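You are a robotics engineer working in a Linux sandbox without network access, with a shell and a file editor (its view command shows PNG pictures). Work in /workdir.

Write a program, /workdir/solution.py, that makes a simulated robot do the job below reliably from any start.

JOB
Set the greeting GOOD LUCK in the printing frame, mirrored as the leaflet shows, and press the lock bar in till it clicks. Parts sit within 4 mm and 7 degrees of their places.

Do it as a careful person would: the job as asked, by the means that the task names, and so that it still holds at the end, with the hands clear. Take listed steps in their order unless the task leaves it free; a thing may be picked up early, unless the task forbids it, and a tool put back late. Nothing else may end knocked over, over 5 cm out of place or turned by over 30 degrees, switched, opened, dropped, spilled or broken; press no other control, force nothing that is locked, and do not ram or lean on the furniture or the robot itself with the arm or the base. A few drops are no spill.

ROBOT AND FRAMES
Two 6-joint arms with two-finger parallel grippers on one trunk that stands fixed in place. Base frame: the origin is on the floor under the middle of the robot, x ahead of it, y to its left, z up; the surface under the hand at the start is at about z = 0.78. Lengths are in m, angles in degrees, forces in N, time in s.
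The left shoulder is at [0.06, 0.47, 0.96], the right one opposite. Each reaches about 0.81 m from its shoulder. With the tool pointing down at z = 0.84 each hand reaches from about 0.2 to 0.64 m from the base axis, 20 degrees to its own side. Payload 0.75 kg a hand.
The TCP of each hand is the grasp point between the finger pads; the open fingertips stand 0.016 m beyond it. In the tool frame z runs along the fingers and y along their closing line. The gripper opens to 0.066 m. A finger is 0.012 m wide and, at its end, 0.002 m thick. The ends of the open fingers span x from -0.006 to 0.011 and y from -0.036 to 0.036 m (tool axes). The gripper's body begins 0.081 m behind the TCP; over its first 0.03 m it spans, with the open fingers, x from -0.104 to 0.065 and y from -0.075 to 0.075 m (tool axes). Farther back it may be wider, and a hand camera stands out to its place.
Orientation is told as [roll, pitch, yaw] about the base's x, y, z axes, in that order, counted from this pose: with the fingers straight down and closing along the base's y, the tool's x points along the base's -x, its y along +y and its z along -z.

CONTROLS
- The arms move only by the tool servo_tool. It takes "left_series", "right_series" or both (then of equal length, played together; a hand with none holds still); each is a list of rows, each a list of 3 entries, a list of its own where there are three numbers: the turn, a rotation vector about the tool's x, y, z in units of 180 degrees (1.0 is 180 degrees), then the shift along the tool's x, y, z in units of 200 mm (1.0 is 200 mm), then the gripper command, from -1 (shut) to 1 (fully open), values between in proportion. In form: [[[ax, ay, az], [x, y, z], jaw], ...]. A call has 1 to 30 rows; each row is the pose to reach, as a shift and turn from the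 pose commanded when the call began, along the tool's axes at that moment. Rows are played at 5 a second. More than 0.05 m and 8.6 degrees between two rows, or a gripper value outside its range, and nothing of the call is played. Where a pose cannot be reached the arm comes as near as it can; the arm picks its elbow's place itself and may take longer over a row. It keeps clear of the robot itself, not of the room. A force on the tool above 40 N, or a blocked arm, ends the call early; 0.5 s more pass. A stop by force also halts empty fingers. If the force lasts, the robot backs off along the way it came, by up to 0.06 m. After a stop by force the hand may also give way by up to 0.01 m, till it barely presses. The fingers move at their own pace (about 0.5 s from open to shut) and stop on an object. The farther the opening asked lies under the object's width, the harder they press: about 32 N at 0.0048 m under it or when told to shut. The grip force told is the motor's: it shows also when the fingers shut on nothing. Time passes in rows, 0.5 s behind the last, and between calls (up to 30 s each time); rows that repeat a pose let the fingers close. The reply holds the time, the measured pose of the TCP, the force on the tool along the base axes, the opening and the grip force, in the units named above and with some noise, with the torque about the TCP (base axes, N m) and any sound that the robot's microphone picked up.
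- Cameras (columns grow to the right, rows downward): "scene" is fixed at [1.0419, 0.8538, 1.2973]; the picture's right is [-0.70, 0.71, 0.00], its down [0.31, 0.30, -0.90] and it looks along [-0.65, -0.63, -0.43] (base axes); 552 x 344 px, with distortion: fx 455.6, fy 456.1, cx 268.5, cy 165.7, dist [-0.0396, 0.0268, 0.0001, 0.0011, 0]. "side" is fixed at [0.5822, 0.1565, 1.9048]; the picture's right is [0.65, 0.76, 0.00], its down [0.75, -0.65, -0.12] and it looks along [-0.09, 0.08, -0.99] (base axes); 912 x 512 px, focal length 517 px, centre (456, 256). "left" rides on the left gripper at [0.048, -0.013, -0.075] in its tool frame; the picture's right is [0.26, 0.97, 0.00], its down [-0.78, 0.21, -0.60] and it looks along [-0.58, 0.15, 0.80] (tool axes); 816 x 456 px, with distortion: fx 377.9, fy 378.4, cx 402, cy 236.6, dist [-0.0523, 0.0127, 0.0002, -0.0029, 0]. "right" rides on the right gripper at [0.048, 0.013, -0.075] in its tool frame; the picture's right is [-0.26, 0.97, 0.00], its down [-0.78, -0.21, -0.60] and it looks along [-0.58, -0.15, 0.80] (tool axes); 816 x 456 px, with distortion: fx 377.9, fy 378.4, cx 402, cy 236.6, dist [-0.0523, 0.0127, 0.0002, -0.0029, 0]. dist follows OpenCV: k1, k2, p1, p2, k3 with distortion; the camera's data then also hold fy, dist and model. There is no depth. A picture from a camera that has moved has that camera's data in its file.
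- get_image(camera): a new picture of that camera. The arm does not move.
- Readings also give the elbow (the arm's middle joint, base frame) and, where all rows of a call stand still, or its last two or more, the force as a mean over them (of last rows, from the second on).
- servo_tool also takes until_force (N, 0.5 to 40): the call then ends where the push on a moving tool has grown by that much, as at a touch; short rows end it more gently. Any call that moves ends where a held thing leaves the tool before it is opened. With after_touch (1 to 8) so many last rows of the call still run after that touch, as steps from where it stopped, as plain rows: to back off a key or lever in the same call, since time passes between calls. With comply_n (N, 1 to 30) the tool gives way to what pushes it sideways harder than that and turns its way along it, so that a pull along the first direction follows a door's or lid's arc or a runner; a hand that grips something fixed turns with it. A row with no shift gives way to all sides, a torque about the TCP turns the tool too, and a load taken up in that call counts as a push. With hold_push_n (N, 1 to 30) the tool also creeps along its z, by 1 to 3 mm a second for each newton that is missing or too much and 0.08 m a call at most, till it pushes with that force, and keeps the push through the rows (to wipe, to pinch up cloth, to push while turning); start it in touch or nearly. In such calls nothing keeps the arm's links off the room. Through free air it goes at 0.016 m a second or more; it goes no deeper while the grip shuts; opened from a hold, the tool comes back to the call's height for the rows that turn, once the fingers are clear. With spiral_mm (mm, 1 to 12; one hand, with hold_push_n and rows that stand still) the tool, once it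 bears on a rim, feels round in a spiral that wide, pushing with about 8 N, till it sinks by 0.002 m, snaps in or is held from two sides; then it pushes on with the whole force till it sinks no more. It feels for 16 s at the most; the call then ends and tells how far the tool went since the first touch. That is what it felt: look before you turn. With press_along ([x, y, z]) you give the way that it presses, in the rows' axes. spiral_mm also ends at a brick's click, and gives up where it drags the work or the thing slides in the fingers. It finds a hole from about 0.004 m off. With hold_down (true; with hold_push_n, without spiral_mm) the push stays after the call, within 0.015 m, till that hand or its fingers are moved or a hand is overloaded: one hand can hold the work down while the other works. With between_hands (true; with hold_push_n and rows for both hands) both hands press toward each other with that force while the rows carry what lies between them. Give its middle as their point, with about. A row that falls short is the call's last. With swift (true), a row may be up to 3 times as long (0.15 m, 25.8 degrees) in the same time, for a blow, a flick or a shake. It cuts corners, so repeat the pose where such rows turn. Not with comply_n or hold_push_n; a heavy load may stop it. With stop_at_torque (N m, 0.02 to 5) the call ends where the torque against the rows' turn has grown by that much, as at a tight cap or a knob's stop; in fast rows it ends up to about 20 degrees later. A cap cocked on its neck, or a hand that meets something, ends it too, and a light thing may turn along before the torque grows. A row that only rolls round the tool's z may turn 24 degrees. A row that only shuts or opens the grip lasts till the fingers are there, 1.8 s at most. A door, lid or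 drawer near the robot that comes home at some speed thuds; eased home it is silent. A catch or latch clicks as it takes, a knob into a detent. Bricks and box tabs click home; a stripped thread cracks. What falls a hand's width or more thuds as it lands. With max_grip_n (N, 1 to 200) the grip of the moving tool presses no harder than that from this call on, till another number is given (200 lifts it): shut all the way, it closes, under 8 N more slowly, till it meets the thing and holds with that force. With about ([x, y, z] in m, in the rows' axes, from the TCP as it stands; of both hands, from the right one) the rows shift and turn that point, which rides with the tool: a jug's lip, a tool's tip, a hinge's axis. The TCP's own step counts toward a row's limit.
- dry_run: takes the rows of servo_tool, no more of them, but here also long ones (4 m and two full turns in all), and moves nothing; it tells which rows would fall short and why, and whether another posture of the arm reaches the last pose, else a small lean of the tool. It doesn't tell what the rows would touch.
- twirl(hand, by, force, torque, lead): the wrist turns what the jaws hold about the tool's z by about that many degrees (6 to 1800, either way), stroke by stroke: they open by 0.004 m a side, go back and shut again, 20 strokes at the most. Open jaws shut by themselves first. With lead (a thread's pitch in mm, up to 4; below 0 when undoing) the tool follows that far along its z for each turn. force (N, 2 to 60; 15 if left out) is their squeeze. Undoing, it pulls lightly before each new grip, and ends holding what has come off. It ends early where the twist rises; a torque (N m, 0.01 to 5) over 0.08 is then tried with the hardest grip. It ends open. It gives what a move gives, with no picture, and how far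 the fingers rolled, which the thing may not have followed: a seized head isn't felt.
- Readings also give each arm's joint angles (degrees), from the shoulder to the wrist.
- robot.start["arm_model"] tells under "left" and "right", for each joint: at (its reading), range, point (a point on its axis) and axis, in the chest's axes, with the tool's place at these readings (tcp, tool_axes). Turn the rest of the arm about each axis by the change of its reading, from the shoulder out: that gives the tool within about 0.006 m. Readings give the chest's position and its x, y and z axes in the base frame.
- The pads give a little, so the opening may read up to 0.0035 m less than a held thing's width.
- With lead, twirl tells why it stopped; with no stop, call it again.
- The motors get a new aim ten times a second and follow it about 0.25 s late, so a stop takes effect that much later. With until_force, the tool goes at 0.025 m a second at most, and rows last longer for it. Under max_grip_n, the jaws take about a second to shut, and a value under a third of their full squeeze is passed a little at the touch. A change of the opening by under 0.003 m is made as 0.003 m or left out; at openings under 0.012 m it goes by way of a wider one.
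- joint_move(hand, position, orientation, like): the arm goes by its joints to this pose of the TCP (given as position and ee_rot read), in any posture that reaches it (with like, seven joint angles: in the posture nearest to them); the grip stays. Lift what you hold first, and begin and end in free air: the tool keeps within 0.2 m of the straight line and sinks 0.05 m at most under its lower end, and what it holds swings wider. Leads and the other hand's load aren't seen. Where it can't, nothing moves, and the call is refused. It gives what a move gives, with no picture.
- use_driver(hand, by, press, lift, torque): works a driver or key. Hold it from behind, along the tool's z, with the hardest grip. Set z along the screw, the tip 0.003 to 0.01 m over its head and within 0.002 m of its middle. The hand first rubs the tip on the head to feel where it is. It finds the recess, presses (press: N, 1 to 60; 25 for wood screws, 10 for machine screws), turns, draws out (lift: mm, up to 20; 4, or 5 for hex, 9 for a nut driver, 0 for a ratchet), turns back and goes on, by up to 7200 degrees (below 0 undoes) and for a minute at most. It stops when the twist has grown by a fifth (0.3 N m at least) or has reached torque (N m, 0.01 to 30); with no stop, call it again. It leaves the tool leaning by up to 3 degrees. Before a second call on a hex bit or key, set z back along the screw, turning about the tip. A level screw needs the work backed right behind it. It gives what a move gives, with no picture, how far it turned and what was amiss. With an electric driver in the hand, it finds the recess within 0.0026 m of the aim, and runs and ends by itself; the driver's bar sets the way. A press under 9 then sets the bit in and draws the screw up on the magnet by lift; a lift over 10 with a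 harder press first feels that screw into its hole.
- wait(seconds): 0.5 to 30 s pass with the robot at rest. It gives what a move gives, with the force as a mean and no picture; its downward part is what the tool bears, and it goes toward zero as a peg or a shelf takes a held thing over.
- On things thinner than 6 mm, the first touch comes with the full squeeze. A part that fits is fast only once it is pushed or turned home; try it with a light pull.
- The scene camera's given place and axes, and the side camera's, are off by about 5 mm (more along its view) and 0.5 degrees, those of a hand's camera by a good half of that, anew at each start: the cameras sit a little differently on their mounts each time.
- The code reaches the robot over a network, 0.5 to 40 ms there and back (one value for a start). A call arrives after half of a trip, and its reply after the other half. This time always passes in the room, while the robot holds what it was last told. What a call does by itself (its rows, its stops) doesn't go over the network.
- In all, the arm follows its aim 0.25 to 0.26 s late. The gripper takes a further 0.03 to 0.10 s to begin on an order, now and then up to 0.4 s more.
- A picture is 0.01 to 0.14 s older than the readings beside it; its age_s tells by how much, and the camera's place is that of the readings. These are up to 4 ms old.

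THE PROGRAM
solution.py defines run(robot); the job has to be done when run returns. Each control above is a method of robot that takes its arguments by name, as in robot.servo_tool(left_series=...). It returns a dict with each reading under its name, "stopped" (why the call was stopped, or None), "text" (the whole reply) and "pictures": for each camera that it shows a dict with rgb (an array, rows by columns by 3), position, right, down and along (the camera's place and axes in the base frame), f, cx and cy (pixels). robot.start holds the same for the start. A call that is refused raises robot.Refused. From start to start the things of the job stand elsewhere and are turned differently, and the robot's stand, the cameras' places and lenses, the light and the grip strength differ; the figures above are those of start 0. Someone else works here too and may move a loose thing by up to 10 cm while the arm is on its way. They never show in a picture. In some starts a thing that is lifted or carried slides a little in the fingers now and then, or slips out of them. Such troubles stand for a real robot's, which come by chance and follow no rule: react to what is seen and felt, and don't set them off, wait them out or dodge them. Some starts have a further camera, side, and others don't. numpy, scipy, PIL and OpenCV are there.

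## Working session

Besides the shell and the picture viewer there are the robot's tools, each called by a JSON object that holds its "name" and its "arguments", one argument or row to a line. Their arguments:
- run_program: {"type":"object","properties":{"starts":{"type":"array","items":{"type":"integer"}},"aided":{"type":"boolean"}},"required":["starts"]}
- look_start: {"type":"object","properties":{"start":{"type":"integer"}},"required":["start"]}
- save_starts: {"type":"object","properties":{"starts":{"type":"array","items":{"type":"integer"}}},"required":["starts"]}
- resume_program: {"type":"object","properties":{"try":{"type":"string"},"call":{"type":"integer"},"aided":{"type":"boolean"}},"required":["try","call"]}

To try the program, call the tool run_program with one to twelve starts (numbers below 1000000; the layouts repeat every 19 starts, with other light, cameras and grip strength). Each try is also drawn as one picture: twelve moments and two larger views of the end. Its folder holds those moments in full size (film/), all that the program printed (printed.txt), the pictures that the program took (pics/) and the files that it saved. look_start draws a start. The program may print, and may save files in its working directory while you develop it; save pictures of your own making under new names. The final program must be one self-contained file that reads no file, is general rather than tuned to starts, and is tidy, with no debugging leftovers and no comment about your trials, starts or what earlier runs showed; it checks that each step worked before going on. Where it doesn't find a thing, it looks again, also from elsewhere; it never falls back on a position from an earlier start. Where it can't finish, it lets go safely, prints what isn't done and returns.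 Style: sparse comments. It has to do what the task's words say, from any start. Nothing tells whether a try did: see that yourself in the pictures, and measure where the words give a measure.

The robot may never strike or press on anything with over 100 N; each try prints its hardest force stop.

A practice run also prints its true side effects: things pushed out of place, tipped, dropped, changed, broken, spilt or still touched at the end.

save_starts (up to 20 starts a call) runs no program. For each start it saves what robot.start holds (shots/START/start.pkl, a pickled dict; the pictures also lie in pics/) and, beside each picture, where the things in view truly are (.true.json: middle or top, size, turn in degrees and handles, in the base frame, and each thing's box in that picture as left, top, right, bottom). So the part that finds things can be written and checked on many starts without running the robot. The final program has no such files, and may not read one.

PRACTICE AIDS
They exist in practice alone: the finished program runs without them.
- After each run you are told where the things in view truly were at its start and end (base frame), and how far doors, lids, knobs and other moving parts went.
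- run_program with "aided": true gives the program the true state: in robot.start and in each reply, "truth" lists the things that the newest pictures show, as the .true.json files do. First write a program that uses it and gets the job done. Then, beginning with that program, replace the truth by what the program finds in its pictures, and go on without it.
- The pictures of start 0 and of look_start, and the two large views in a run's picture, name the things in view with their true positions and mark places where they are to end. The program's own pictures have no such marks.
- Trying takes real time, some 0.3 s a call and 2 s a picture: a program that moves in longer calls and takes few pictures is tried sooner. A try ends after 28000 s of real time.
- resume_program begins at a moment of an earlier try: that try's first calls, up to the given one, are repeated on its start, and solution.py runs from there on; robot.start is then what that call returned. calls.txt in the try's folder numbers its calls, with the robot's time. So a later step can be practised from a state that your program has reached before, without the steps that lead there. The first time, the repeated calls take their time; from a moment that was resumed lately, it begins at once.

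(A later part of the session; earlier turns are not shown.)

{"name": "run_program", "arguments": {
  "starts": [215,216,217,218,219,220,221,222,223,224,225,226],
  "aided": false
}}

```text
start 215: the program ran to its end; ended at 672 s after 324 calls; force stops 0; side effects: none; picture: runs/034_start215/film.png
truly, at the start (base frame, m): printing frame middle [0.413, 0.021, 0.797], turned 5.0 degrees; letter g block middle [0.474, -0.222, 0.791], turned 148.0 degrees; letter o block middle [0.305, -0.037, 0.801], turned 75.0 degrees; letter o block middle [0.408, 0.272, 0.801], turned 115.0 degrees; letter d block middle [0.468, 0.124, 0.801], turned 24.0 degrees; letter l block middle [0.298, 0.26, 0.801], turned 71.0 degrees; letter u block middle [0.421, 0.151, 0.801], turned 103.0 degrees; letter c block middle [0.359, 0.292, 0.801], turned -22.0 degrees; letter k block middle [0.472, -0.102, 0.801], turned 148.0 degrees; spacer bar middle [0.33, 0.138, 0.797], turned -68.0 degrees; lock bar middle [0.319, -0.195, 0.797], turned 139.0 degrees; letter q block middle [0.337, 0.212, 0.801], turned -98.0 degrees; letter t block middle [0.401, 0.212, 0.801], turned -83.0 degrees; project board middle [0.396, 0.059, 0.784], turned -90.0 degrees; letter p block middle [0.463, -0.155, 0.801], turned -88.0 degrees
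truly, at the end (base frame, m): printing frame middle [0.414, 0.022, 0.797], turned 5.0 degrees; letter g block middle [0.445, 0.055, 0.806], turned 5.0 degrees; letter o block middle [0.423, 0.053, 0.806], turned -175.0 degrees; letter o block middle [0.4, 0.051, 0.806], turned 5.0 degrees; letter d block middle [0.377, 0.049, 0.806], turned 5.0 degrees; letter l block middle [0.45, 0.014, 0.806], turned 5.0 degrees; letter u block middle [0.429, 0.012, 0.806], turned 5.0 degrees; letter c block middle [0.406, 0.01, 0.806], turned 5.0 degrees; letter k block middle [0.382, 0.008, 0.806], turned 5.0 degrees; spacer bar middle [0.413, 0.032, 0.802], turned -175.0 degrees; lock bar middle [0.417, -0.011, 0.805], turned -175.0 degrees; leaflet middle [0.414, 0.54, 0.913], turned -91.0 degrees; letter q block middle [0.337, 0.212, 0.801], turned -98.0 degrees; letter t block middle [0.401, 0.212, 0.801], turned -83.0 degrees
GOOD LUCK is set and the lock has clicked.

start 216: the program ran to its end; ended at 595 s after 297 calls; force stops 0; side effects: none; picture: runs/034_start216/film.png
truly, at the start (base frame, m): printing frame middle [0.385, 0.057, 0.797], turned -90.0 degrees; letter g block middle [0.367, -0.055, 0.801], turned 110.0 degrees; letter o block middle [0.452, -0.096, 0.801], turned -90.0 degrees; letter o block middle [0.439, 0.156, 0.801], turned -159.0 degrees; letter d block middle [0.451, -0.034, 0.801], turned 91.0 degrees; letter l block middle [0.253, 0.28, 0.801], turned -5.0 degrees; letter u block middle [0.256, 0.166, 0.801], turned 75.0 degrees; letter c block middle [0.335, 0.302, 0.801], turned -62.0 degrees; letter k block middle [0.293, -0.141, 0.801], turned 53.0 degrees; spacer bar middle [0.458, 0.25, 0.797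], turned 98.0 degrees; lock bar middle [0.29, 0.047, 0.798], turned 89.0 degrees; letter p block middle [0.419, -0.156, 0.801], turned -88.0 degrees; letter q block middle [0.289, 0.209, 0.801], turned -98.0 degrees; letter t block middle [0.353, 0.209, 0.801], turned -83.0 degrees; project board middle [0.35, 0.056, 0.784], turned -90.0 degrees; paper towel middle [0.62, -0.104, 0.784], its own corners [[0.525, -0.026, 0.785], [0.512, -0.163, 0.784], [0.716, -0.182, 0.785], [0.729, -0.045, 0.787]], 100% lying open
truly, at the end (base frame, m): printing frame middle [0.387, 0.055, 0.797], turned -90.0 degrees; letter g block middle [0.418, 0.021, 0.806], turned -90.0 degrees; letter o block middle [0.417, 0.067, 0.806], turned -90.0 degrees; letter o block middle [0.417, 0.043, 0.806], turned 90.0 degrees; letter d block middle [0.417, 0.089, 0.806], turned -90.0 degrees; letter l block middle [0.376, 0.019, 0.806], turned -90.0 degrees; letter u block middle [0.376, 0.04, 0.806], turned -90.0 degrees; letter c block middle [0.376, 0.063, 0.806], turned -90.0 degrees; letter k block middle [0.376, 0.087, 0.806], turned -90.0 degrees; spacer bar middle [0.397, 0.054, 0.802], turned 90.0 degrees; lock bar middle [0.353, 0.055, 0.805], turned 90.0 degrees; leaflet middle [0.33, 0.592, 0.913], turned -89.0 degrees; letter q block middle [0.289, 0.209, 0.801], turned -98.0 degrees; letter t block middle [0.353, 0.209, 0.801], turned -83.0 degrees; letter p block middle [0.419, -0.156, 0.801], turned -88.0 degrees
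truly, parts that move: heat tool switch slides from 0 (shut) to 12 (open) mm: -0 at the start, -0 to -0 on the way, -0 at the end
GOOD LUCK is set and the lock has clicked.

start 217: the program ran to its end; ended at 716 s after 361 calls; force stops 0; side effects: none; picture: runs/034_start217/film.png
truly, at the start (base frame, m): printing frame middle [0.513, -0.057, 0.796], turned -82.0 degrees; letter g block middle [0.414, -0.148, 0.801], turned 132.0 degrees; letter o block middle [0.522, -0.335, 0.795], turned 91.0 degrees; letter o block middle [0.435, 0.107, 0.801], turned 88.0 degrees; letter d block middle [0.38, -0.001, 0.801], turned -155.0 degrees; letter l block middle [0.42, -0.053, 0.801], turned -3.0 degrees; letter u block middle [0.431, -0.204, 0.801], turned -50.0 degrees; letter c block middle [0.477, -0.204, 0.801], turned -153.0 degrees; letter k block middle [0.353, -0.367, 0.795], turned -164.0 degrees; spacer bar middle [0.341, -0.271, 0.797], turned -92.0 degrees; lock bar middle [0.296, -0.217, 0.798], turned -76.0 degrees; letter q block middle [0.337, 0.053, 0.801], turned -98.0 degrees; letter t block middle [0.401, 0.053, 0.801], turned -83.0 degrees; project board middle [0.397, -0.1, 0.784], turned -90.0 degrees; letter p block middle [0.465, -0.313, 0.801], turned -88.0 degrees; card offcut middle [0.616, 0.037, 0.783], its own corners [[0.628, 0.081, 0.783], [0.572, 0.025, 0.783], [0.604, -0.007, 0.783], [0.66, 0.05, 0.783]], 100% lying open
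truly, at the end (base frame, m): printing frame middle [0.477, -0.075, 0.797], turned -107.0 degrees; letter g block middle [0.495, -0.116, 0.806], turned -107.0 degrees; letter o block middle [0.509, -0.073, 0.806], turned 73.0 degrees; letter o block middle [0.502, -0.095, 0.806], turned -107.0 degrees; letter d block middle [0.515, -0.051, 0.806], turned -107.0 degrees; letter l block middle [0.455, -0.106, 0.806], turned -107.0 degrees; letter u block middle [0.462, -0.085, 0.806], turned -107.0 degrees; letter c block middle [0.468, -0.063, 0.806], turned -107.0 degrees; letter k block middle [0.475, -0.041, 0.806], turned -107.0 degrees; spacer bar middle [0.486, -0.078, 0.802], turned -107.0 degrees; lock bar middle [0.444, -0.065, 0.805], turned 73.0 degrees; leaflet middle [0.402, 0.384, 0.913], turned -90.0 degrees; letter p block middle [0.465, -0.313, 0.801], turned -88.0 degrees
truly, parts that move: spray button slides from 0 (shut) to 6 (open) mm: -0 at the start, -0 to -0 on the way, -0 at the end; heat tool switch slides from 0 (shut) to 12 (open) mm: -0 at the start, -0 to -0 on the way, -0 at the end
Trouble: the O is not where it was
GOOD LUCK is set and the lock has clicked.

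start 218: the program ran to its end; ended at 673 s after 327 calls; force stops 0; side effects: none; picture: runs/034_start218/film.png
truly, at the start (base frame, m): printing frame middle [0.408, 0.05, 0.797], turned -76.0 degrees; letter g block middle [0.38, -0.158, 0.801], turned 174.0 degrees; letter o block middle [0.36, 0.159, 0.801], turned 144.0 degrees; letter o block middle [0.375, 0.336, 0.801], turned 153.0 degrees; letter d block middle [0.379, -0.051, 0.801], turned -168.0 degrees; letter l block middle [0.422, 0.196, 0.801], turned -47.0 degrees; letter u block middle [0.486, 0.194, 0.792], turned 162.0 degrees; letter c block middle [0.257, 0.303, 0.801], turned -75.0 degrees; letter k block middle [0.355, -0.108, 0.801], turned -38.0 degrees; spacer bar middle [0.279, 0.16, 0.797], turned 12.0 degrees; lock bar middle [0.286, 0.026, 0.8], turned -91.0 degrees; letter p block middle [0.431, -0.121, 0.801], turned -86.0 degrees; project board middle [0.356, 0.09, 0.784], turned -88.0 degrees; letter q block middle [0.292, 0.241, 0.801], turned -96.0 degrees; letter t block middle [0.356, 0.243, 0.801], turned -81.0 degrees; paper towel middle [0.62, -0.104, 0.784], its own corners [[0.525, -0.026, 0.785], [0.512, -0.163, 0.784], [0.716, -0.183, 0.785], [0.729, -0.046, 0.787]], 100% lying open
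truly, at the end (base frame, m): printing frame middle [0.41, 0.049, 0.797], turned -75.0 degrees; letter g block middle [0.448, 0.023, 0.806], turned -75.0 degrees; letter o block middle [0.442, 0.045, 0.806], turned -75.0 degrees; letter o block middle [0.437, 0.068, 0.806], turned -75.0 degrees; letter d block middle [0.431, 0.089, 0.806], turned -75.0 degrees; letter l block middle [0.409, 0.011, 0.806], turned -75.0 degrees; letter u block middle [0.403, 0.032, 0.806], turned -75.0 degrees; letter c block middle [0.397, 0.054, 0.806], turned -75.0 degrees; letter k block middle [0.391, 0.078, 0.806], turned -75.0 degrees; spacer bar middle [0.42, 0.051, 0.802], turned -75.0 degrees; lock bar middle [0.378, 0.04, 0.805], turned -76.0 degrees; letter q block middle [0.292, 0.241, 0.801], turned -96.0 degrees; leaflet middle [0.352, 0.626, 0.913], turned -84.0 degrees; letter t block middle [0.356, 0.243, 0.801], turned -81.0 degrees
GOOD LUCK is set and the lock has clicked.

start 219: the program ran to its end; ended at 1012 s after 493 calls; force stops 0; side effects: none; picture: runs/034_start219/film.png
truly, at the start (base frame, m): printing frame middle [0.465, 0.059, 0.796], turned 102.0 degrees; letter g block middle [0.265, -0.142, 0.801], turned -11.0 degrees; letter o block middle [0.48, -0.206, 0.791], turned 150.0 degrees; letter o block middle [0.367, -0.048, 0.801], turned -73.0 degrees; letter d block middle [0.485, 0.172, 0.791], turned -43.0 degrees; letter l block middle [0.411, 0.194, 0.801], turned -8.0 degrees; letter u block middle [0.36, 0.054, 0.801], turned 83.0 degrees; letter c block middle [0.456, 0.228, 0.801], turned 22.0 degrees; letter k block middle [0.483, -0.097, 0.792], turned 152.0 degrees; spacer bar middle [0.272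, 0.269, 0.797], turned -175.0 degrees; lock bar middle [0.323, -0.075, 0.798], turned 101.0 degrees; letter p block middle [0.415, -0.163, 0.801], turned -88.0 degrees; letter q block middle [0.287, 0.203, 0.801], turned -98.0 degrees; letter t block middle [0.351, 0.203, 0.801], turned -83.0 degrees; project board middle [0.347, 0.05, 0.784], turned -90.0 degrees; card offcut middle [0.566, 0.187, 0.783], its own corners [[0.578, 0.231, 0.783], [0.522, 0.175, 0.783], [0.554, 0.143, 0.783], [0.61, 0.2, 0.783]], 100% lying open
truly, at the end (base frame, m): printing frame middle [0.419, 0.07, 0.797], turned 127.0 degrees; letter g block middle [0.375, 0.079, 0.806], turned 127.0 degrees; letter o block middle [0.402, 0.043, 0.806], turned -53.0 degrees; letter o block middle [0.388, 0.061, 0.806], turned -53.0 degrees; letter d block middle [0.416, 0.024, 0.806], turned 127.0 degrees; letter l block middle [0.407, 0.105, 0.806], turned 127.0 degrees; letter u block middle [0.42, 0.088, 0.806], turned 127.0 degrees; letter c block middle [0.433, 0.07, 0.806], turned 127.0 degrees; letter k block middle [0.448, 0.051, 0.806], turned 127.0 degrees; spacer bar middle [0.412, 0.064, 0.802], turned -53.0 degrees; lock bar middle [0.446, 0.091, 0.805], turned 127.0 degrees; leaflet middle [0.36, 0.546, 0.913], turned -93.0 degrees; letter q block middle [0.287, 0.203, 0.801], turned -98.0 degrees; letter t block middle [0.351, 0.203, 0.801], turned -83.0 degrees; letter p block middle [0.415, -0.163, 0.801], turned -88.0 degrees
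truly, parts that move: heat tool switch slides from 0 (shut) to 12 (open) mm: -0 at the start, -0 to -0 on the way, -0 at the end
Trouble: the grasp of the lock failed
GOOD LUCK is set and the lock has clicked.

start 220: the program ran to its end; ended at 627 s after 314 calls; force stops 0; side effects: none; picture: runs/034_start220/film.png
truly, at the start (base frame, m): printing frame middle [0.434, 0.119, 0.797], turned 56.0 degrees; letter g block middle [0.364, -0.004, 0.801], turned -130.0 degrees; letter o block middle [0.362, -0.149, 0.801], turned 152.0 degrees; letter o block middle [0.311, 0.291, 0.801], turned 104.0 degrees; letter d block middle [0.365, -0.085, 0.801], turned 10.0 degrees; letter l block middle [0.323, 0.331, 0.801], turned 170.0 degrees; letter u block middle [0.331, 0.184, 0.801], turned 172.0 degrees; letter c block middle [0.384, 0.317, 0.801], turned 69.0 degrees; letter k block middle [0.455, -0.063, 0.801], turned -27.0 degrees; spacer bar middle [0.279, 0.152, 0.797], turned -89.0 degrees; lock bar middle [0.273, -0.162, 0.798], turned 113.0 degrees; project board middle [0.35, 0.089, 0.784], turned -91.0 degrees; letter t block middle [0.358, 0.242, 0.801], turned -84.0 degrees; letter q block middle [0.294, 0.243, 0.801], turned -99.0 degrees; letter p block middle [0.413, -0.126, 0.801], turned -89.0 degrees; card offcut middle [0.566, 0.237, 0.783], its own corners [[0.578, 0.281, 0.783], [0.522, 0.225, 0.783], [0.554, 0.193, 0.783], [0.61, 0.25, 0.783]], 100% lying open
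truly, at the end (base frame, m): printing frame middle [0.409, 0.131, 0.797], turned 46.0 degrees; letter g block middle [0.411, 0.176, 0.806], turned 46.0 degrees; letter o block middle [0.379, 0.144, 0.806], turned -134.0 degrees; letter o block middle [0.395, 0.16, 0.806], turned 46.0 degrees; letter d block middle [0.364, 0.128, 0.806], turned 46.0 degrees; letter l block middle [0.442, 0.148, 0.806], turned 46.0 degrees; letter u block middle [0.427, 0.133, 0.806], turned 46.0 degrees; letter c block middle [0.411, 0.117, 0.806], turned 46.0 degrees; letter k block middle [0.394, 0.099, 0.806], turned 46.0 degrees; spacer bar middle [0.402, 0.137, 0.802], turned -134.0 degrees; lock bar middle [0.433, 0.107, 0.805], turned -134.0 degrees; letter q block middle [0.293, 0.243, 0.801], turned -99.0 degrees; leaflet middle [0.37, 0.627, 0.913], turned -86.0 degrees; letter t block middle [0.357, 0.242, 0.801], turned -84.0 degrees
truly, parts that move: spray button slides from 0 (shut) to 6 (open) mm: -0 at the start, -0 to -0 on the way, -0 at the end
GOOD LUCK is set and the lock has clicked.

start 221: the program ran to its end; ended at 705 s after 329 calls; force stops 0; side effects: none; picture: runs/034_start221/film.png
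truly, at the start (base frame, m): printing frame middle [0.409, 0.054, 0.797], turned -89.0 degrees; letter g block middle [0.401, -0.044, 0.801], turned 137.0 degrees; letter o block middle [0.347, -0.175, 0.801], turned -32.0 degrees; letter o block middle [0.341, -0.058, 0.801], turned -162.0 degrees; letter d block middle [0.306, -0.006, 0.801], turned 6.0 degrees; letter l block middle [0.432, 0.282, 0.801], turned 3.0 degrees; letter u block middle [0.292, 0.225, 0.801], turned -97.0 degrees; letter c block middle [0.485, 0.162, 0.801], turned -9.0 degrees; letter k block middle [0.502, -0.099, 0.801], turned 58.0 degrees; spacer bar middle [0.396, 0.143, 0.797], turned -7.0 degrees; lock bar middle [0.512, 0.072, 0.796], turned -118.0 degrees; letter t block middle [0.397, 0.203, 0.801], turned -82.0 degrees; letter q block middle [0.333, 0.203, 0.801], turned -97.0 degrees; project board middle [0.396, 0.05, 0.784], turned -89.0 degrees; letter p block middle [0.467, -0.162, 0.801], turned -87.0 degrees; card offcut middle [0.616, 0.187, 0.783], its own corners [[0.628, 0.231, 0.783], [0.572, 0.175, 0.783], [0.604, 0.143, 0.783], [0.66, 0.2, 0.783]], 100% lying open
truly, at the end (base frame, m): printing frame middle [0.411, 0.051, 0.797], turned -89.0 degrees; letter g block middle [0.442, 0.018, 0.806], turned -89.0 degrees; letter o block middle [0.441, 0.064, 0.806], turned -89.0 degrees; letter o block middle [0.441, 0.041, 0.806], turned -89.0 degrees; letter d block middle [0.441, 0.086, 0.806], turned -89.0 degrees; letter l block middle [0.4, 0.015, 0.806], turned -89.0 degrees; letter u block middle [0.4, 0.037, 0.806], turned -89.0 degrees; letter c block middle [0.4, 0.06, 0.806], turned -89.0 degrees; letter k block middle [0.399, 0.084, 0.806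], turned -89.0 degrees; spacer bar middle [0.421, 0.051, 0.802], turned -89.0 degrees; lock bar middle [0.377, 0.051, 0.805], turned 91.0 degrees; leaflet middle [0.395, 0.537, 0.913], turned -93.0 degrees; letter q block middle [0.333, 0.202, 0.801], turned -97.0 degrees; letter t block middle [0.397, 0.203, 0.801], turned -82.0 degrees
Trouble: the left arm was stopped: stopped in row 27 (left hand): the held thing left the tool; the commanded pose is now the measured one
GOOD LUCK is set and the lock has clicked.

start 222: the program ran to its end; ended at 1054 s after 494 calls; force stops 0; side effects: none; picture: runs/034_start222/film.png
truly, at the start (base frame, m): printing frame middle [0.382, 0.043, 0.797], turned -91.0 degrees; letter g block middle [0.308, -0.155, 0.801], turned 24.0 degrees; letter o block middle [0.477, -0.086, 0.793], turned 59.0 degrees; letter o block middle [0.489, 0.132, 0.793], turned -85.0 degrees; letter d block middle [0.263, -0.174, 0.801], turned -72.0 degrees; letter l block middle [0.305, 0.292, 0.801], turned -96.0 degrees; letter u block middle [0.485, 0.263, 0.793], turned 101.0 degrees; letter c block middle [0.244, 0.267, 0.801], turned 96.0 degrees; letter k block middle [0.421, 0.15, 0.801], turned -91.0 degrees; spacer bar middle [0.317, 0.134, 0.797], turned 13.0 degrees; lock bar middle [0.278, -0.015, 0.798], turned -118.0 degrees; letter t block middle [0.354, 0.196, 0.801], turned -84.0 degrees; letter q block middle [0.29, 0.198, 0.801], turned -99.0 degrees; ink pad lid middle [0.59, 0.268, 0.8], turned 73.0 degrees; card offcut middle [0.566, 0.187, 0.783], its own corners [[0.578, 0.231, 0.783], [0.522, 0.175, 0.783], [0.554, 0.143, 0.783], [0.61, 0.2, 0.783]], 100% lying open; ink pad middle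 [0.59, 0.268, 0.792], turned 73.0 degrees
truly, at the end (base frame, m): printing frame middle [0.387, 0.04, 0.797], turned -91.0 degrees; letter g block middle [0.416, 0.005, 0.806], turned -91.0 degrees; letter o block middle [0.417, 0.028, 0.806], turned 89.0 degrees; letter o block middle [0.417, 0.051, 0.806], turned -91.0 degrees; letter d block middle [0.418, 0.073, 0.806], turned -91.0 degrees; letter l block middle [0.375, 0.004, 0.806], turned -91.0 degrees; letter u block middle [0.375, 0.026, 0.806], turned -91.0 degrees; letter c block middle [0.376, 0.049, 0.806], turned -91.0 degrees; letter k block middle [0.376, 0.073, 0.806], turned -91.0 degrees; spacer bar middle [0.396, 0.039, 0.802], turned 89.0 degrees; lock bar middle [0.353, 0.041, 0.805], turned -92.0 degrees; leaflet middle [0.341, 0.565, 0.913], turned -92.0 degrees; letter q block middle [0.29, 0.197, 0.801], turned -99.0 degrees; letter t block middle [0.354, 0.196, 0.801], turned -84.0 degrees; letter p block middle [0.411, -0.171, 0.801], turned -89.0 degrees
Trouble: the spacer is not where it was
GOOD LUCK is set and the lock has clicked.

start 223: the program ran to its end; ended at 777 s after 374 calls; force stops 0; side effects: none; picture: runs/034_start223/film.png
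truly, at the start (base frame, m): printing frame middle [0.378, -0.068, 0.797], turned -89.0 degrees; letter g block middle [0.45, -0.172, 0.801], turned -175.0 degrees; letter o block middle [0.255, -0.224, 0.801], turned -89.0 degrees; letter o block middle [0.327, 0.037, 0.801], turned 112.0 degrees; letter d block middle [0.391, -0.161, 0.801], turned -26.0 degrees; letter l block middle [0.386, 0.171, 0.801], turned 165.0 degrees; letter u block middle [0.444, 0.198, 0.795], turned -114.0 degrees; letter c block middle [0.478, 0.101, 0.791], turned -86.0 degrees; letter k block middle [0.253, -0.268, 0.801], turned 112.0 degrees; spacer bar middle [0.275, -0.036, 0.797], turned 87.0 degrees; lock bar middle [0.326, -0.295, 0.798], turned 108.0 degrees; letter t block middle [0.343, 0.084, 0.801], turned -82.0 degrees; letter q block middle [0.279, 0.082, 0.801], turned -97.0 degrees; project board middle [0.343, -0.069, 0.784], turned -89.0 degrees; letter p block middle [0.416, -0.28, 0.801], turned -87.0 degrees; card offcut middle [0.566, 0.087, 0.783], its own corners [[0.578, 0.131, 0.783], [0.522, 0.075, 0.783], [0.554, 0.043, 0.783], [0.61, 0.1, 0.783]], 100% lying open
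truly, at the end (base frame, m): printing frame middle [0.38, -0.068, 0.797], turned -89.0 degrees; letter g block middle [0.41, -0.101, 0.806], turned -89.0 degrees; letter o block middle [0.409, -0.055, 0.806], turned 91.0 degrees; letter o block middle [0.41, -0.078, 0.806], turned 91.0 degrees; letter d block middle [0.409, -0.033, 0.806], turned -89.0 degrees; letter l block middle [0.369, -0.104, 0.806], turned -89.0 degrees; letter u block middle [0.369, -0.082, 0.806], turned -89.0 degrees; letter c block middle [0.368, -0.059, 0.806], turned -89.0 degrees; letter k block middle [0.368, -0.035, 0.806], turned -89.0 degrees; spacer bar middle [0.389, -0.067, 0.802], turned -89.0 degrees; lock bar middle [0.346, -0.068, 0.805], turned -89.0 degrees; leaflet middle [0.357, 0.446, 0.913], turned -94.0 degrees; letter p block middle [0.416, -0.28, 0.801], turned -87.0 degrees; letter q block middle [0.279, 0.082, 0.801], turned -97.0 degrees
GOOD LUCK is set and the lock has clicked.

start 224: the program ran to its end; ended at 786 s after 387 calls; force stops 0; side effects: none; picture: runs/034_start224/film.png
truly, at the start (base frame, m): printing frame middle [0.502, 0.028, 0.797], turned 92.0 degrees; letter g block middle [0.453, -0.082, 0.801], turned -52.0 degrees; letter o block middle [0.308, -0.2, 0.801], turned 7.0 degrees; letter o block middle [0.506, 0.132, 0.801], turned -60.0 degrees; letter d block middle [0.534, -0.195, 0.793], turned 101.0 degrees; letter l block middle [0.43, 0.245, 0.801], turned 122.0 degrees; letter u block middle [0.336, 0.066, 0.801], turned -108.0 degrees; letter c block middle [0.388, 0.088, 0.801], turned -22.0 degrees; letter k block middle [0.511, -0.121, 0.801], turned 116.0 degrees; spacer bar middle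 [0.302, 0.222, 0.797], turned 91.0 degrees; lock bar middle [0.478, 0.201, 0.798], turned 167.0 degrees; letter q block middle [0.34, 0.19, 0.801], turned -97.0 degrees; letter t block middle [0.404, 0.191, 0.801], turned -82.0 degrees; project board middle [0.402, 0.038, 0.784], turned -89.0 degrees; letter p block middle [0.473, -0.174, 0.801], turned -87.0 degrees; card offcut middle [0.616, 0.187, 0.783], its own corners [[0.628, 0.231, 0.783], [0.572, 0.175, 0.783], [0.604, 0.143, 0.783], [0.66, 0.2, 0.783]], 100% lying open
truly, at the end (base frame, m): printing frame middle [0.463, 0.04, 0.797], turned 81.0 degrees; letter g block middle [0.439, 0.078, 0.806], turned 81.0 degrees; letter o block middle [0.432, 0.033, 0.806], turned -99.0 degrees; letter o block middle [0.435, 0.056, 0.806], turned -99.0 degrees; letter d block middle [0.428, 0.011, 0.806], turned 81.0 degrees; letter l block middle [0.48, 0.074, 0.806], turned 81.0 degrees; letter u block middle [0.476, 0.052, 0.806], turned 81.0 degrees; letter c block middle [0.473, 0.03, 0.806], turned 81.0 degrees; letter k block middle [0.469, 0.006, 0.806], turned 81.0 degrees; spacer bar middle [0.454, 0.041, 0.802], turned -99.0 degrees; lock bar middle [0.496, 0.035, 0.805], turned 81.0 degrees; leaflet middle [0.411, 0.529, 0.913], turned -85.0 degrees; letter q block middle [0.34, 0.19, 0.801], turned -97.0 degrees; letter t block middle [0.404, 0.191, 0.801], turned -82.0 degrees
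truly, parts that move: heat tool switch slides from 0 (shut) to 12 (open) mm: -0 at the start, -0 to -0 on the way, -0 at the end
GOOD LUCK is set and the lock has clicked.

start 225: the program ran to its end; ended at 729 s after 366 calls; force stops 0; side effects: none; picture: runs/034_start225/film.png
truly, at the start (base frame, m): printing frame middle [0.482, 0.032, 0.797], turned -91.0 degrees; letter g block middle [0.466, 0.151, 0.801], turned -41.0 degrees; letter o block middle [0.486, -0.071, 0.801], turned 35.0 degrees; letter o block middle [0.518, 0.143, 0.797], turned -47.0 degrees; letter d block middle [0.344, -0.025, 0.801], turned 29.0 degrees; letter l block middle [0.297, 0.289, 0.801], turned -37.0 degrees; letter u block middle [0.537, 0.251, 0.793], turned 60.0 degrees; letter c block middle [0.303, 0.137, 0.801], turned 180.0 degrees; letter k block middle [0.338, 0.037, 0.801], turned 114.0 degrees; spacer bar middle [0.387, -0.021, 0.797], turned -96.0 degrees; lock bar middle [0.533, -0.168, 0.791], turned -99.0 degrees; letter t block middle [0.402, 0.2, 0.801], turned -84.0 degrees; letter q block middle [0.338, 0.201, 0.801], turned -99.0 degrees; letter p block middle [0.459, -0.167, 0.801], turned -89.0 degrees; project board middle [0.395, 0.047, 0.784], turned -91.0 degrees; card offcut middle [0.616, 0.187, 0.783], its own corners [[0.628, 0.231, 0.783], [0.572, 0.175, 0.783], [0.604, 0.143, 0.783], [0.66, 0.2, 0.783]], 100% lying open
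truly, at the end (base frame, m): printing frame middle [0.461, 0.053, 0.797], turned -70.0 degrees; letter g block middle [0.501, 0.031, 0.806], turned -70.0 degrees; letter o block middle [0.493, 0.052, 0.806], turned 110.0 degrees; letter o block middle [0.485, 0.074, 0.806], turned -70.0 degrees; letter d block middle [0.478, 0.096, 0.806], turned -70.0 degrees; letter l block middle [0.463, 0.015, 0.806], turned -70.0 degrees; letter u block middle [0.455, 0.036, 0.806], turned -70.0 degrees; letter c block middle [0.448, 0.057, 0.806], turned -70.0 degrees; letter k block middle [0.439, 0.08, 0.806], turned -70.0 degrees; spacer bar middle [0.47, 0.057, 0.802], turned -70.0 degrees; lock bar middle [0.429, 0.041, 0.805], turned -70.0 degrees; leaflet middle [0.411, 0.584, 0.913], turned -83.0 degrees; letter q block middle [0.338, 0.201, 0.801], turned -99.0 degrees; letter t block middle [0.402, 0.2, 0.801], turned -84.0 degrees
truly, parts that move: spray button slides from 0 (shut) to 6 (open) mm: -0 at the start, -0 to -0 on the way, -0 at the end
GOOD LUCK is set and the lock has clicked.

start 226: the program ran to its end; ended at 947 s after 438 calls; force stops 0; side effects: none; picture: runs/034_start226/film.png
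truly, at the start (base frame, m): printing frame middle [0.43, -0.059, 0.797], turned -89.0 degrees; letter g block middle [0.304, -0.208, 0.801], turned -78.0 degrees; letter o block middle [0.481, -0.148, 0.801], turned -155.0 degrees; letter o block middle [0.518, 0.189, 0.791], turned 89.0 degrees; letter d block middle [0.427, 0.053, 0.801], turned 1.0 degrees; letter l block middle [0.473, 0.142, 0.801], turned -173.0 degrees; letter u block middle [0.367, 0.029, 0.801], turned 51.0 degrees; letter c block middle [0.49, 0.098, 0.801], turned -104.0 degrees; letter k block middle [0.512, 0.048, 0.798], turned 140.0 degrees; spacer bar middle [0.322, 0.0, 0.797], turned -87.0 degrees; lock bar middle [0.401, -0.186, 0.798], turned 37.0 degrees; letter q block middle [0.332, 0.091, 0.801], turned -97.0 degrees; letter t block middle [0.396, 0.093, 0.801], turned -82.0 degrees; project board middle [0.395, -0.06, 0.784], turned -89.0 degrees; letter p block middle [0.468, -0.272, 0.801], turned -87.0 degrees; leaflet middle [0.416, 0.462, 0.913], turned -87.0 degrees
truly, at the end (base frame, m): printing frame middle [0.431, -0.059, 0.797], turned -89.0 degrees; letter g block middle [0.462, -0.093, 0.806], turned -89.0 degrees; letter o block middle [0.462, -0.07, 0.806], turned 91.0 degrees; letter o block middle [0.461, -0.047, 0.806], turned 91.0 degrees; letter d block middle [0.46, -0.025, 0.806], turned -89.0 degrees; letter l block middle [0.421, -0.096, 0.806], turned -89.0 degrees; letter u block middle [0.42, -0.074, 0.806], turned -89.0 degrees; letter c block middle [0.42, -0.051, 0.806], turned -89.0 degrees; letter k block middle [0.419, -0.027, 0.806], turned -89.0 degrees; spacer bar middle [0.441, -0.059, 0.802], turned -89.0 degrees; lock bar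 middle [0.397, -0.06, 0.805], turned 91.0 degrees; leaflet middle [0.416, 0.462, 0.913], turned -87.0 degrees; letter p block middle [0.468, -0.272, 0.801], turned -87.0 degrees; letter q block middle [0.332, 0.091, 0.801], turned -97.0 degrees
Trouble: the O is not where it was
GOOD LUCK is set and the lock has clicked.
```

```bash
cd /workdir && wc -l solution.py && md5sum solution.py && ls -t | head -20 && cat dev/chk.py && head -5 dev/e029.txt && grep -n "open(\|truth\|pickle\|np.load\|imread\|imwrite" solution.py | head
```

```text
2207 solution.py
1ed8654b6624284ebea20b9773607c90  solution.py
runs
dev
__pycache__
solution.py
pics
src
build.sh
dump2.py
dump.py
shots
start0
import sys; from sol import *
np.set_printoptions(precision=1,suppress=True,linewidth=200)
# line: start | frame0 x y yaw | frame x y yaw | g o o d l u c k spacer lock (x y yaw)
for line in open(sys.argv[1]):
    v=line.replace('|',' ').split()
    if not v: continue
    n,v=v[0],np.array(v[1:],float).reshape(-1,3)
    f0,f,parts=v[0],v[1],v[2:]
    R=about(Z,f[2]*DEG)[:2,:2]
    loc=(parts[:,:2]-f[:2])@R
    names=list('GOODLUCK')+['spacer','lock']
    errs=[];angs=[]
    for nm,p,a in zip(names,loc,parts[:,2]):
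        errs.append(min(length(p-h[:2]*1000) for s,h in SLOTS if s==nm))
        d=(a-f[2]+180)%360-180
        if nm in('O','spacer','lock'): d=(d+90)%180-90
        angs.append(abs(d))
    print(n,'max err %.1f mm, %.0f deg; frame moved %.1f mm %.0f deg'%(max(errs),max(angs),length(f[:2]-f0[:2]),abs((f[2]-f0[2]+180)%360-180)),np.array(errs))
162 465 59 102 418 70 127 373 79 127 401 43 -53 387 61 -53 415 25 127 406 106 127 419 88 127 432 70 127 447 51 127 411 65 -53 445 91 127
163 434 119 56 406 133 45 408 179 45 376 146 45 392 162 45 360 130 45 439 151 45 424 135 45 408 119 45 391 102 45 399 140 -135 430 109 -135
164 409 54 -89 412 50 -88 444 17 -88 443 39 92 442 62 -88 441 85 -88 402 14 -88 402 35 -88 401 58 -88 400 81 -88 422 50 -88 379 49 92
165 382 43 -91 384 40 -91 414 6 -91 414 28 89 415 51 -91 415 74 -91 372 5 -91 373 26 -91 373 49 -91 374 73 -91 394 40 89 351 41 89
166 378 -68 -89 379 -68 -89 410 -102 -89 409 -55 91 409 -78 91 408 -33 -89 369 -104 -89 368 -83 -89 368 -60 -89 367 -36 -89 388 -67 -89 345 -69 -89
```

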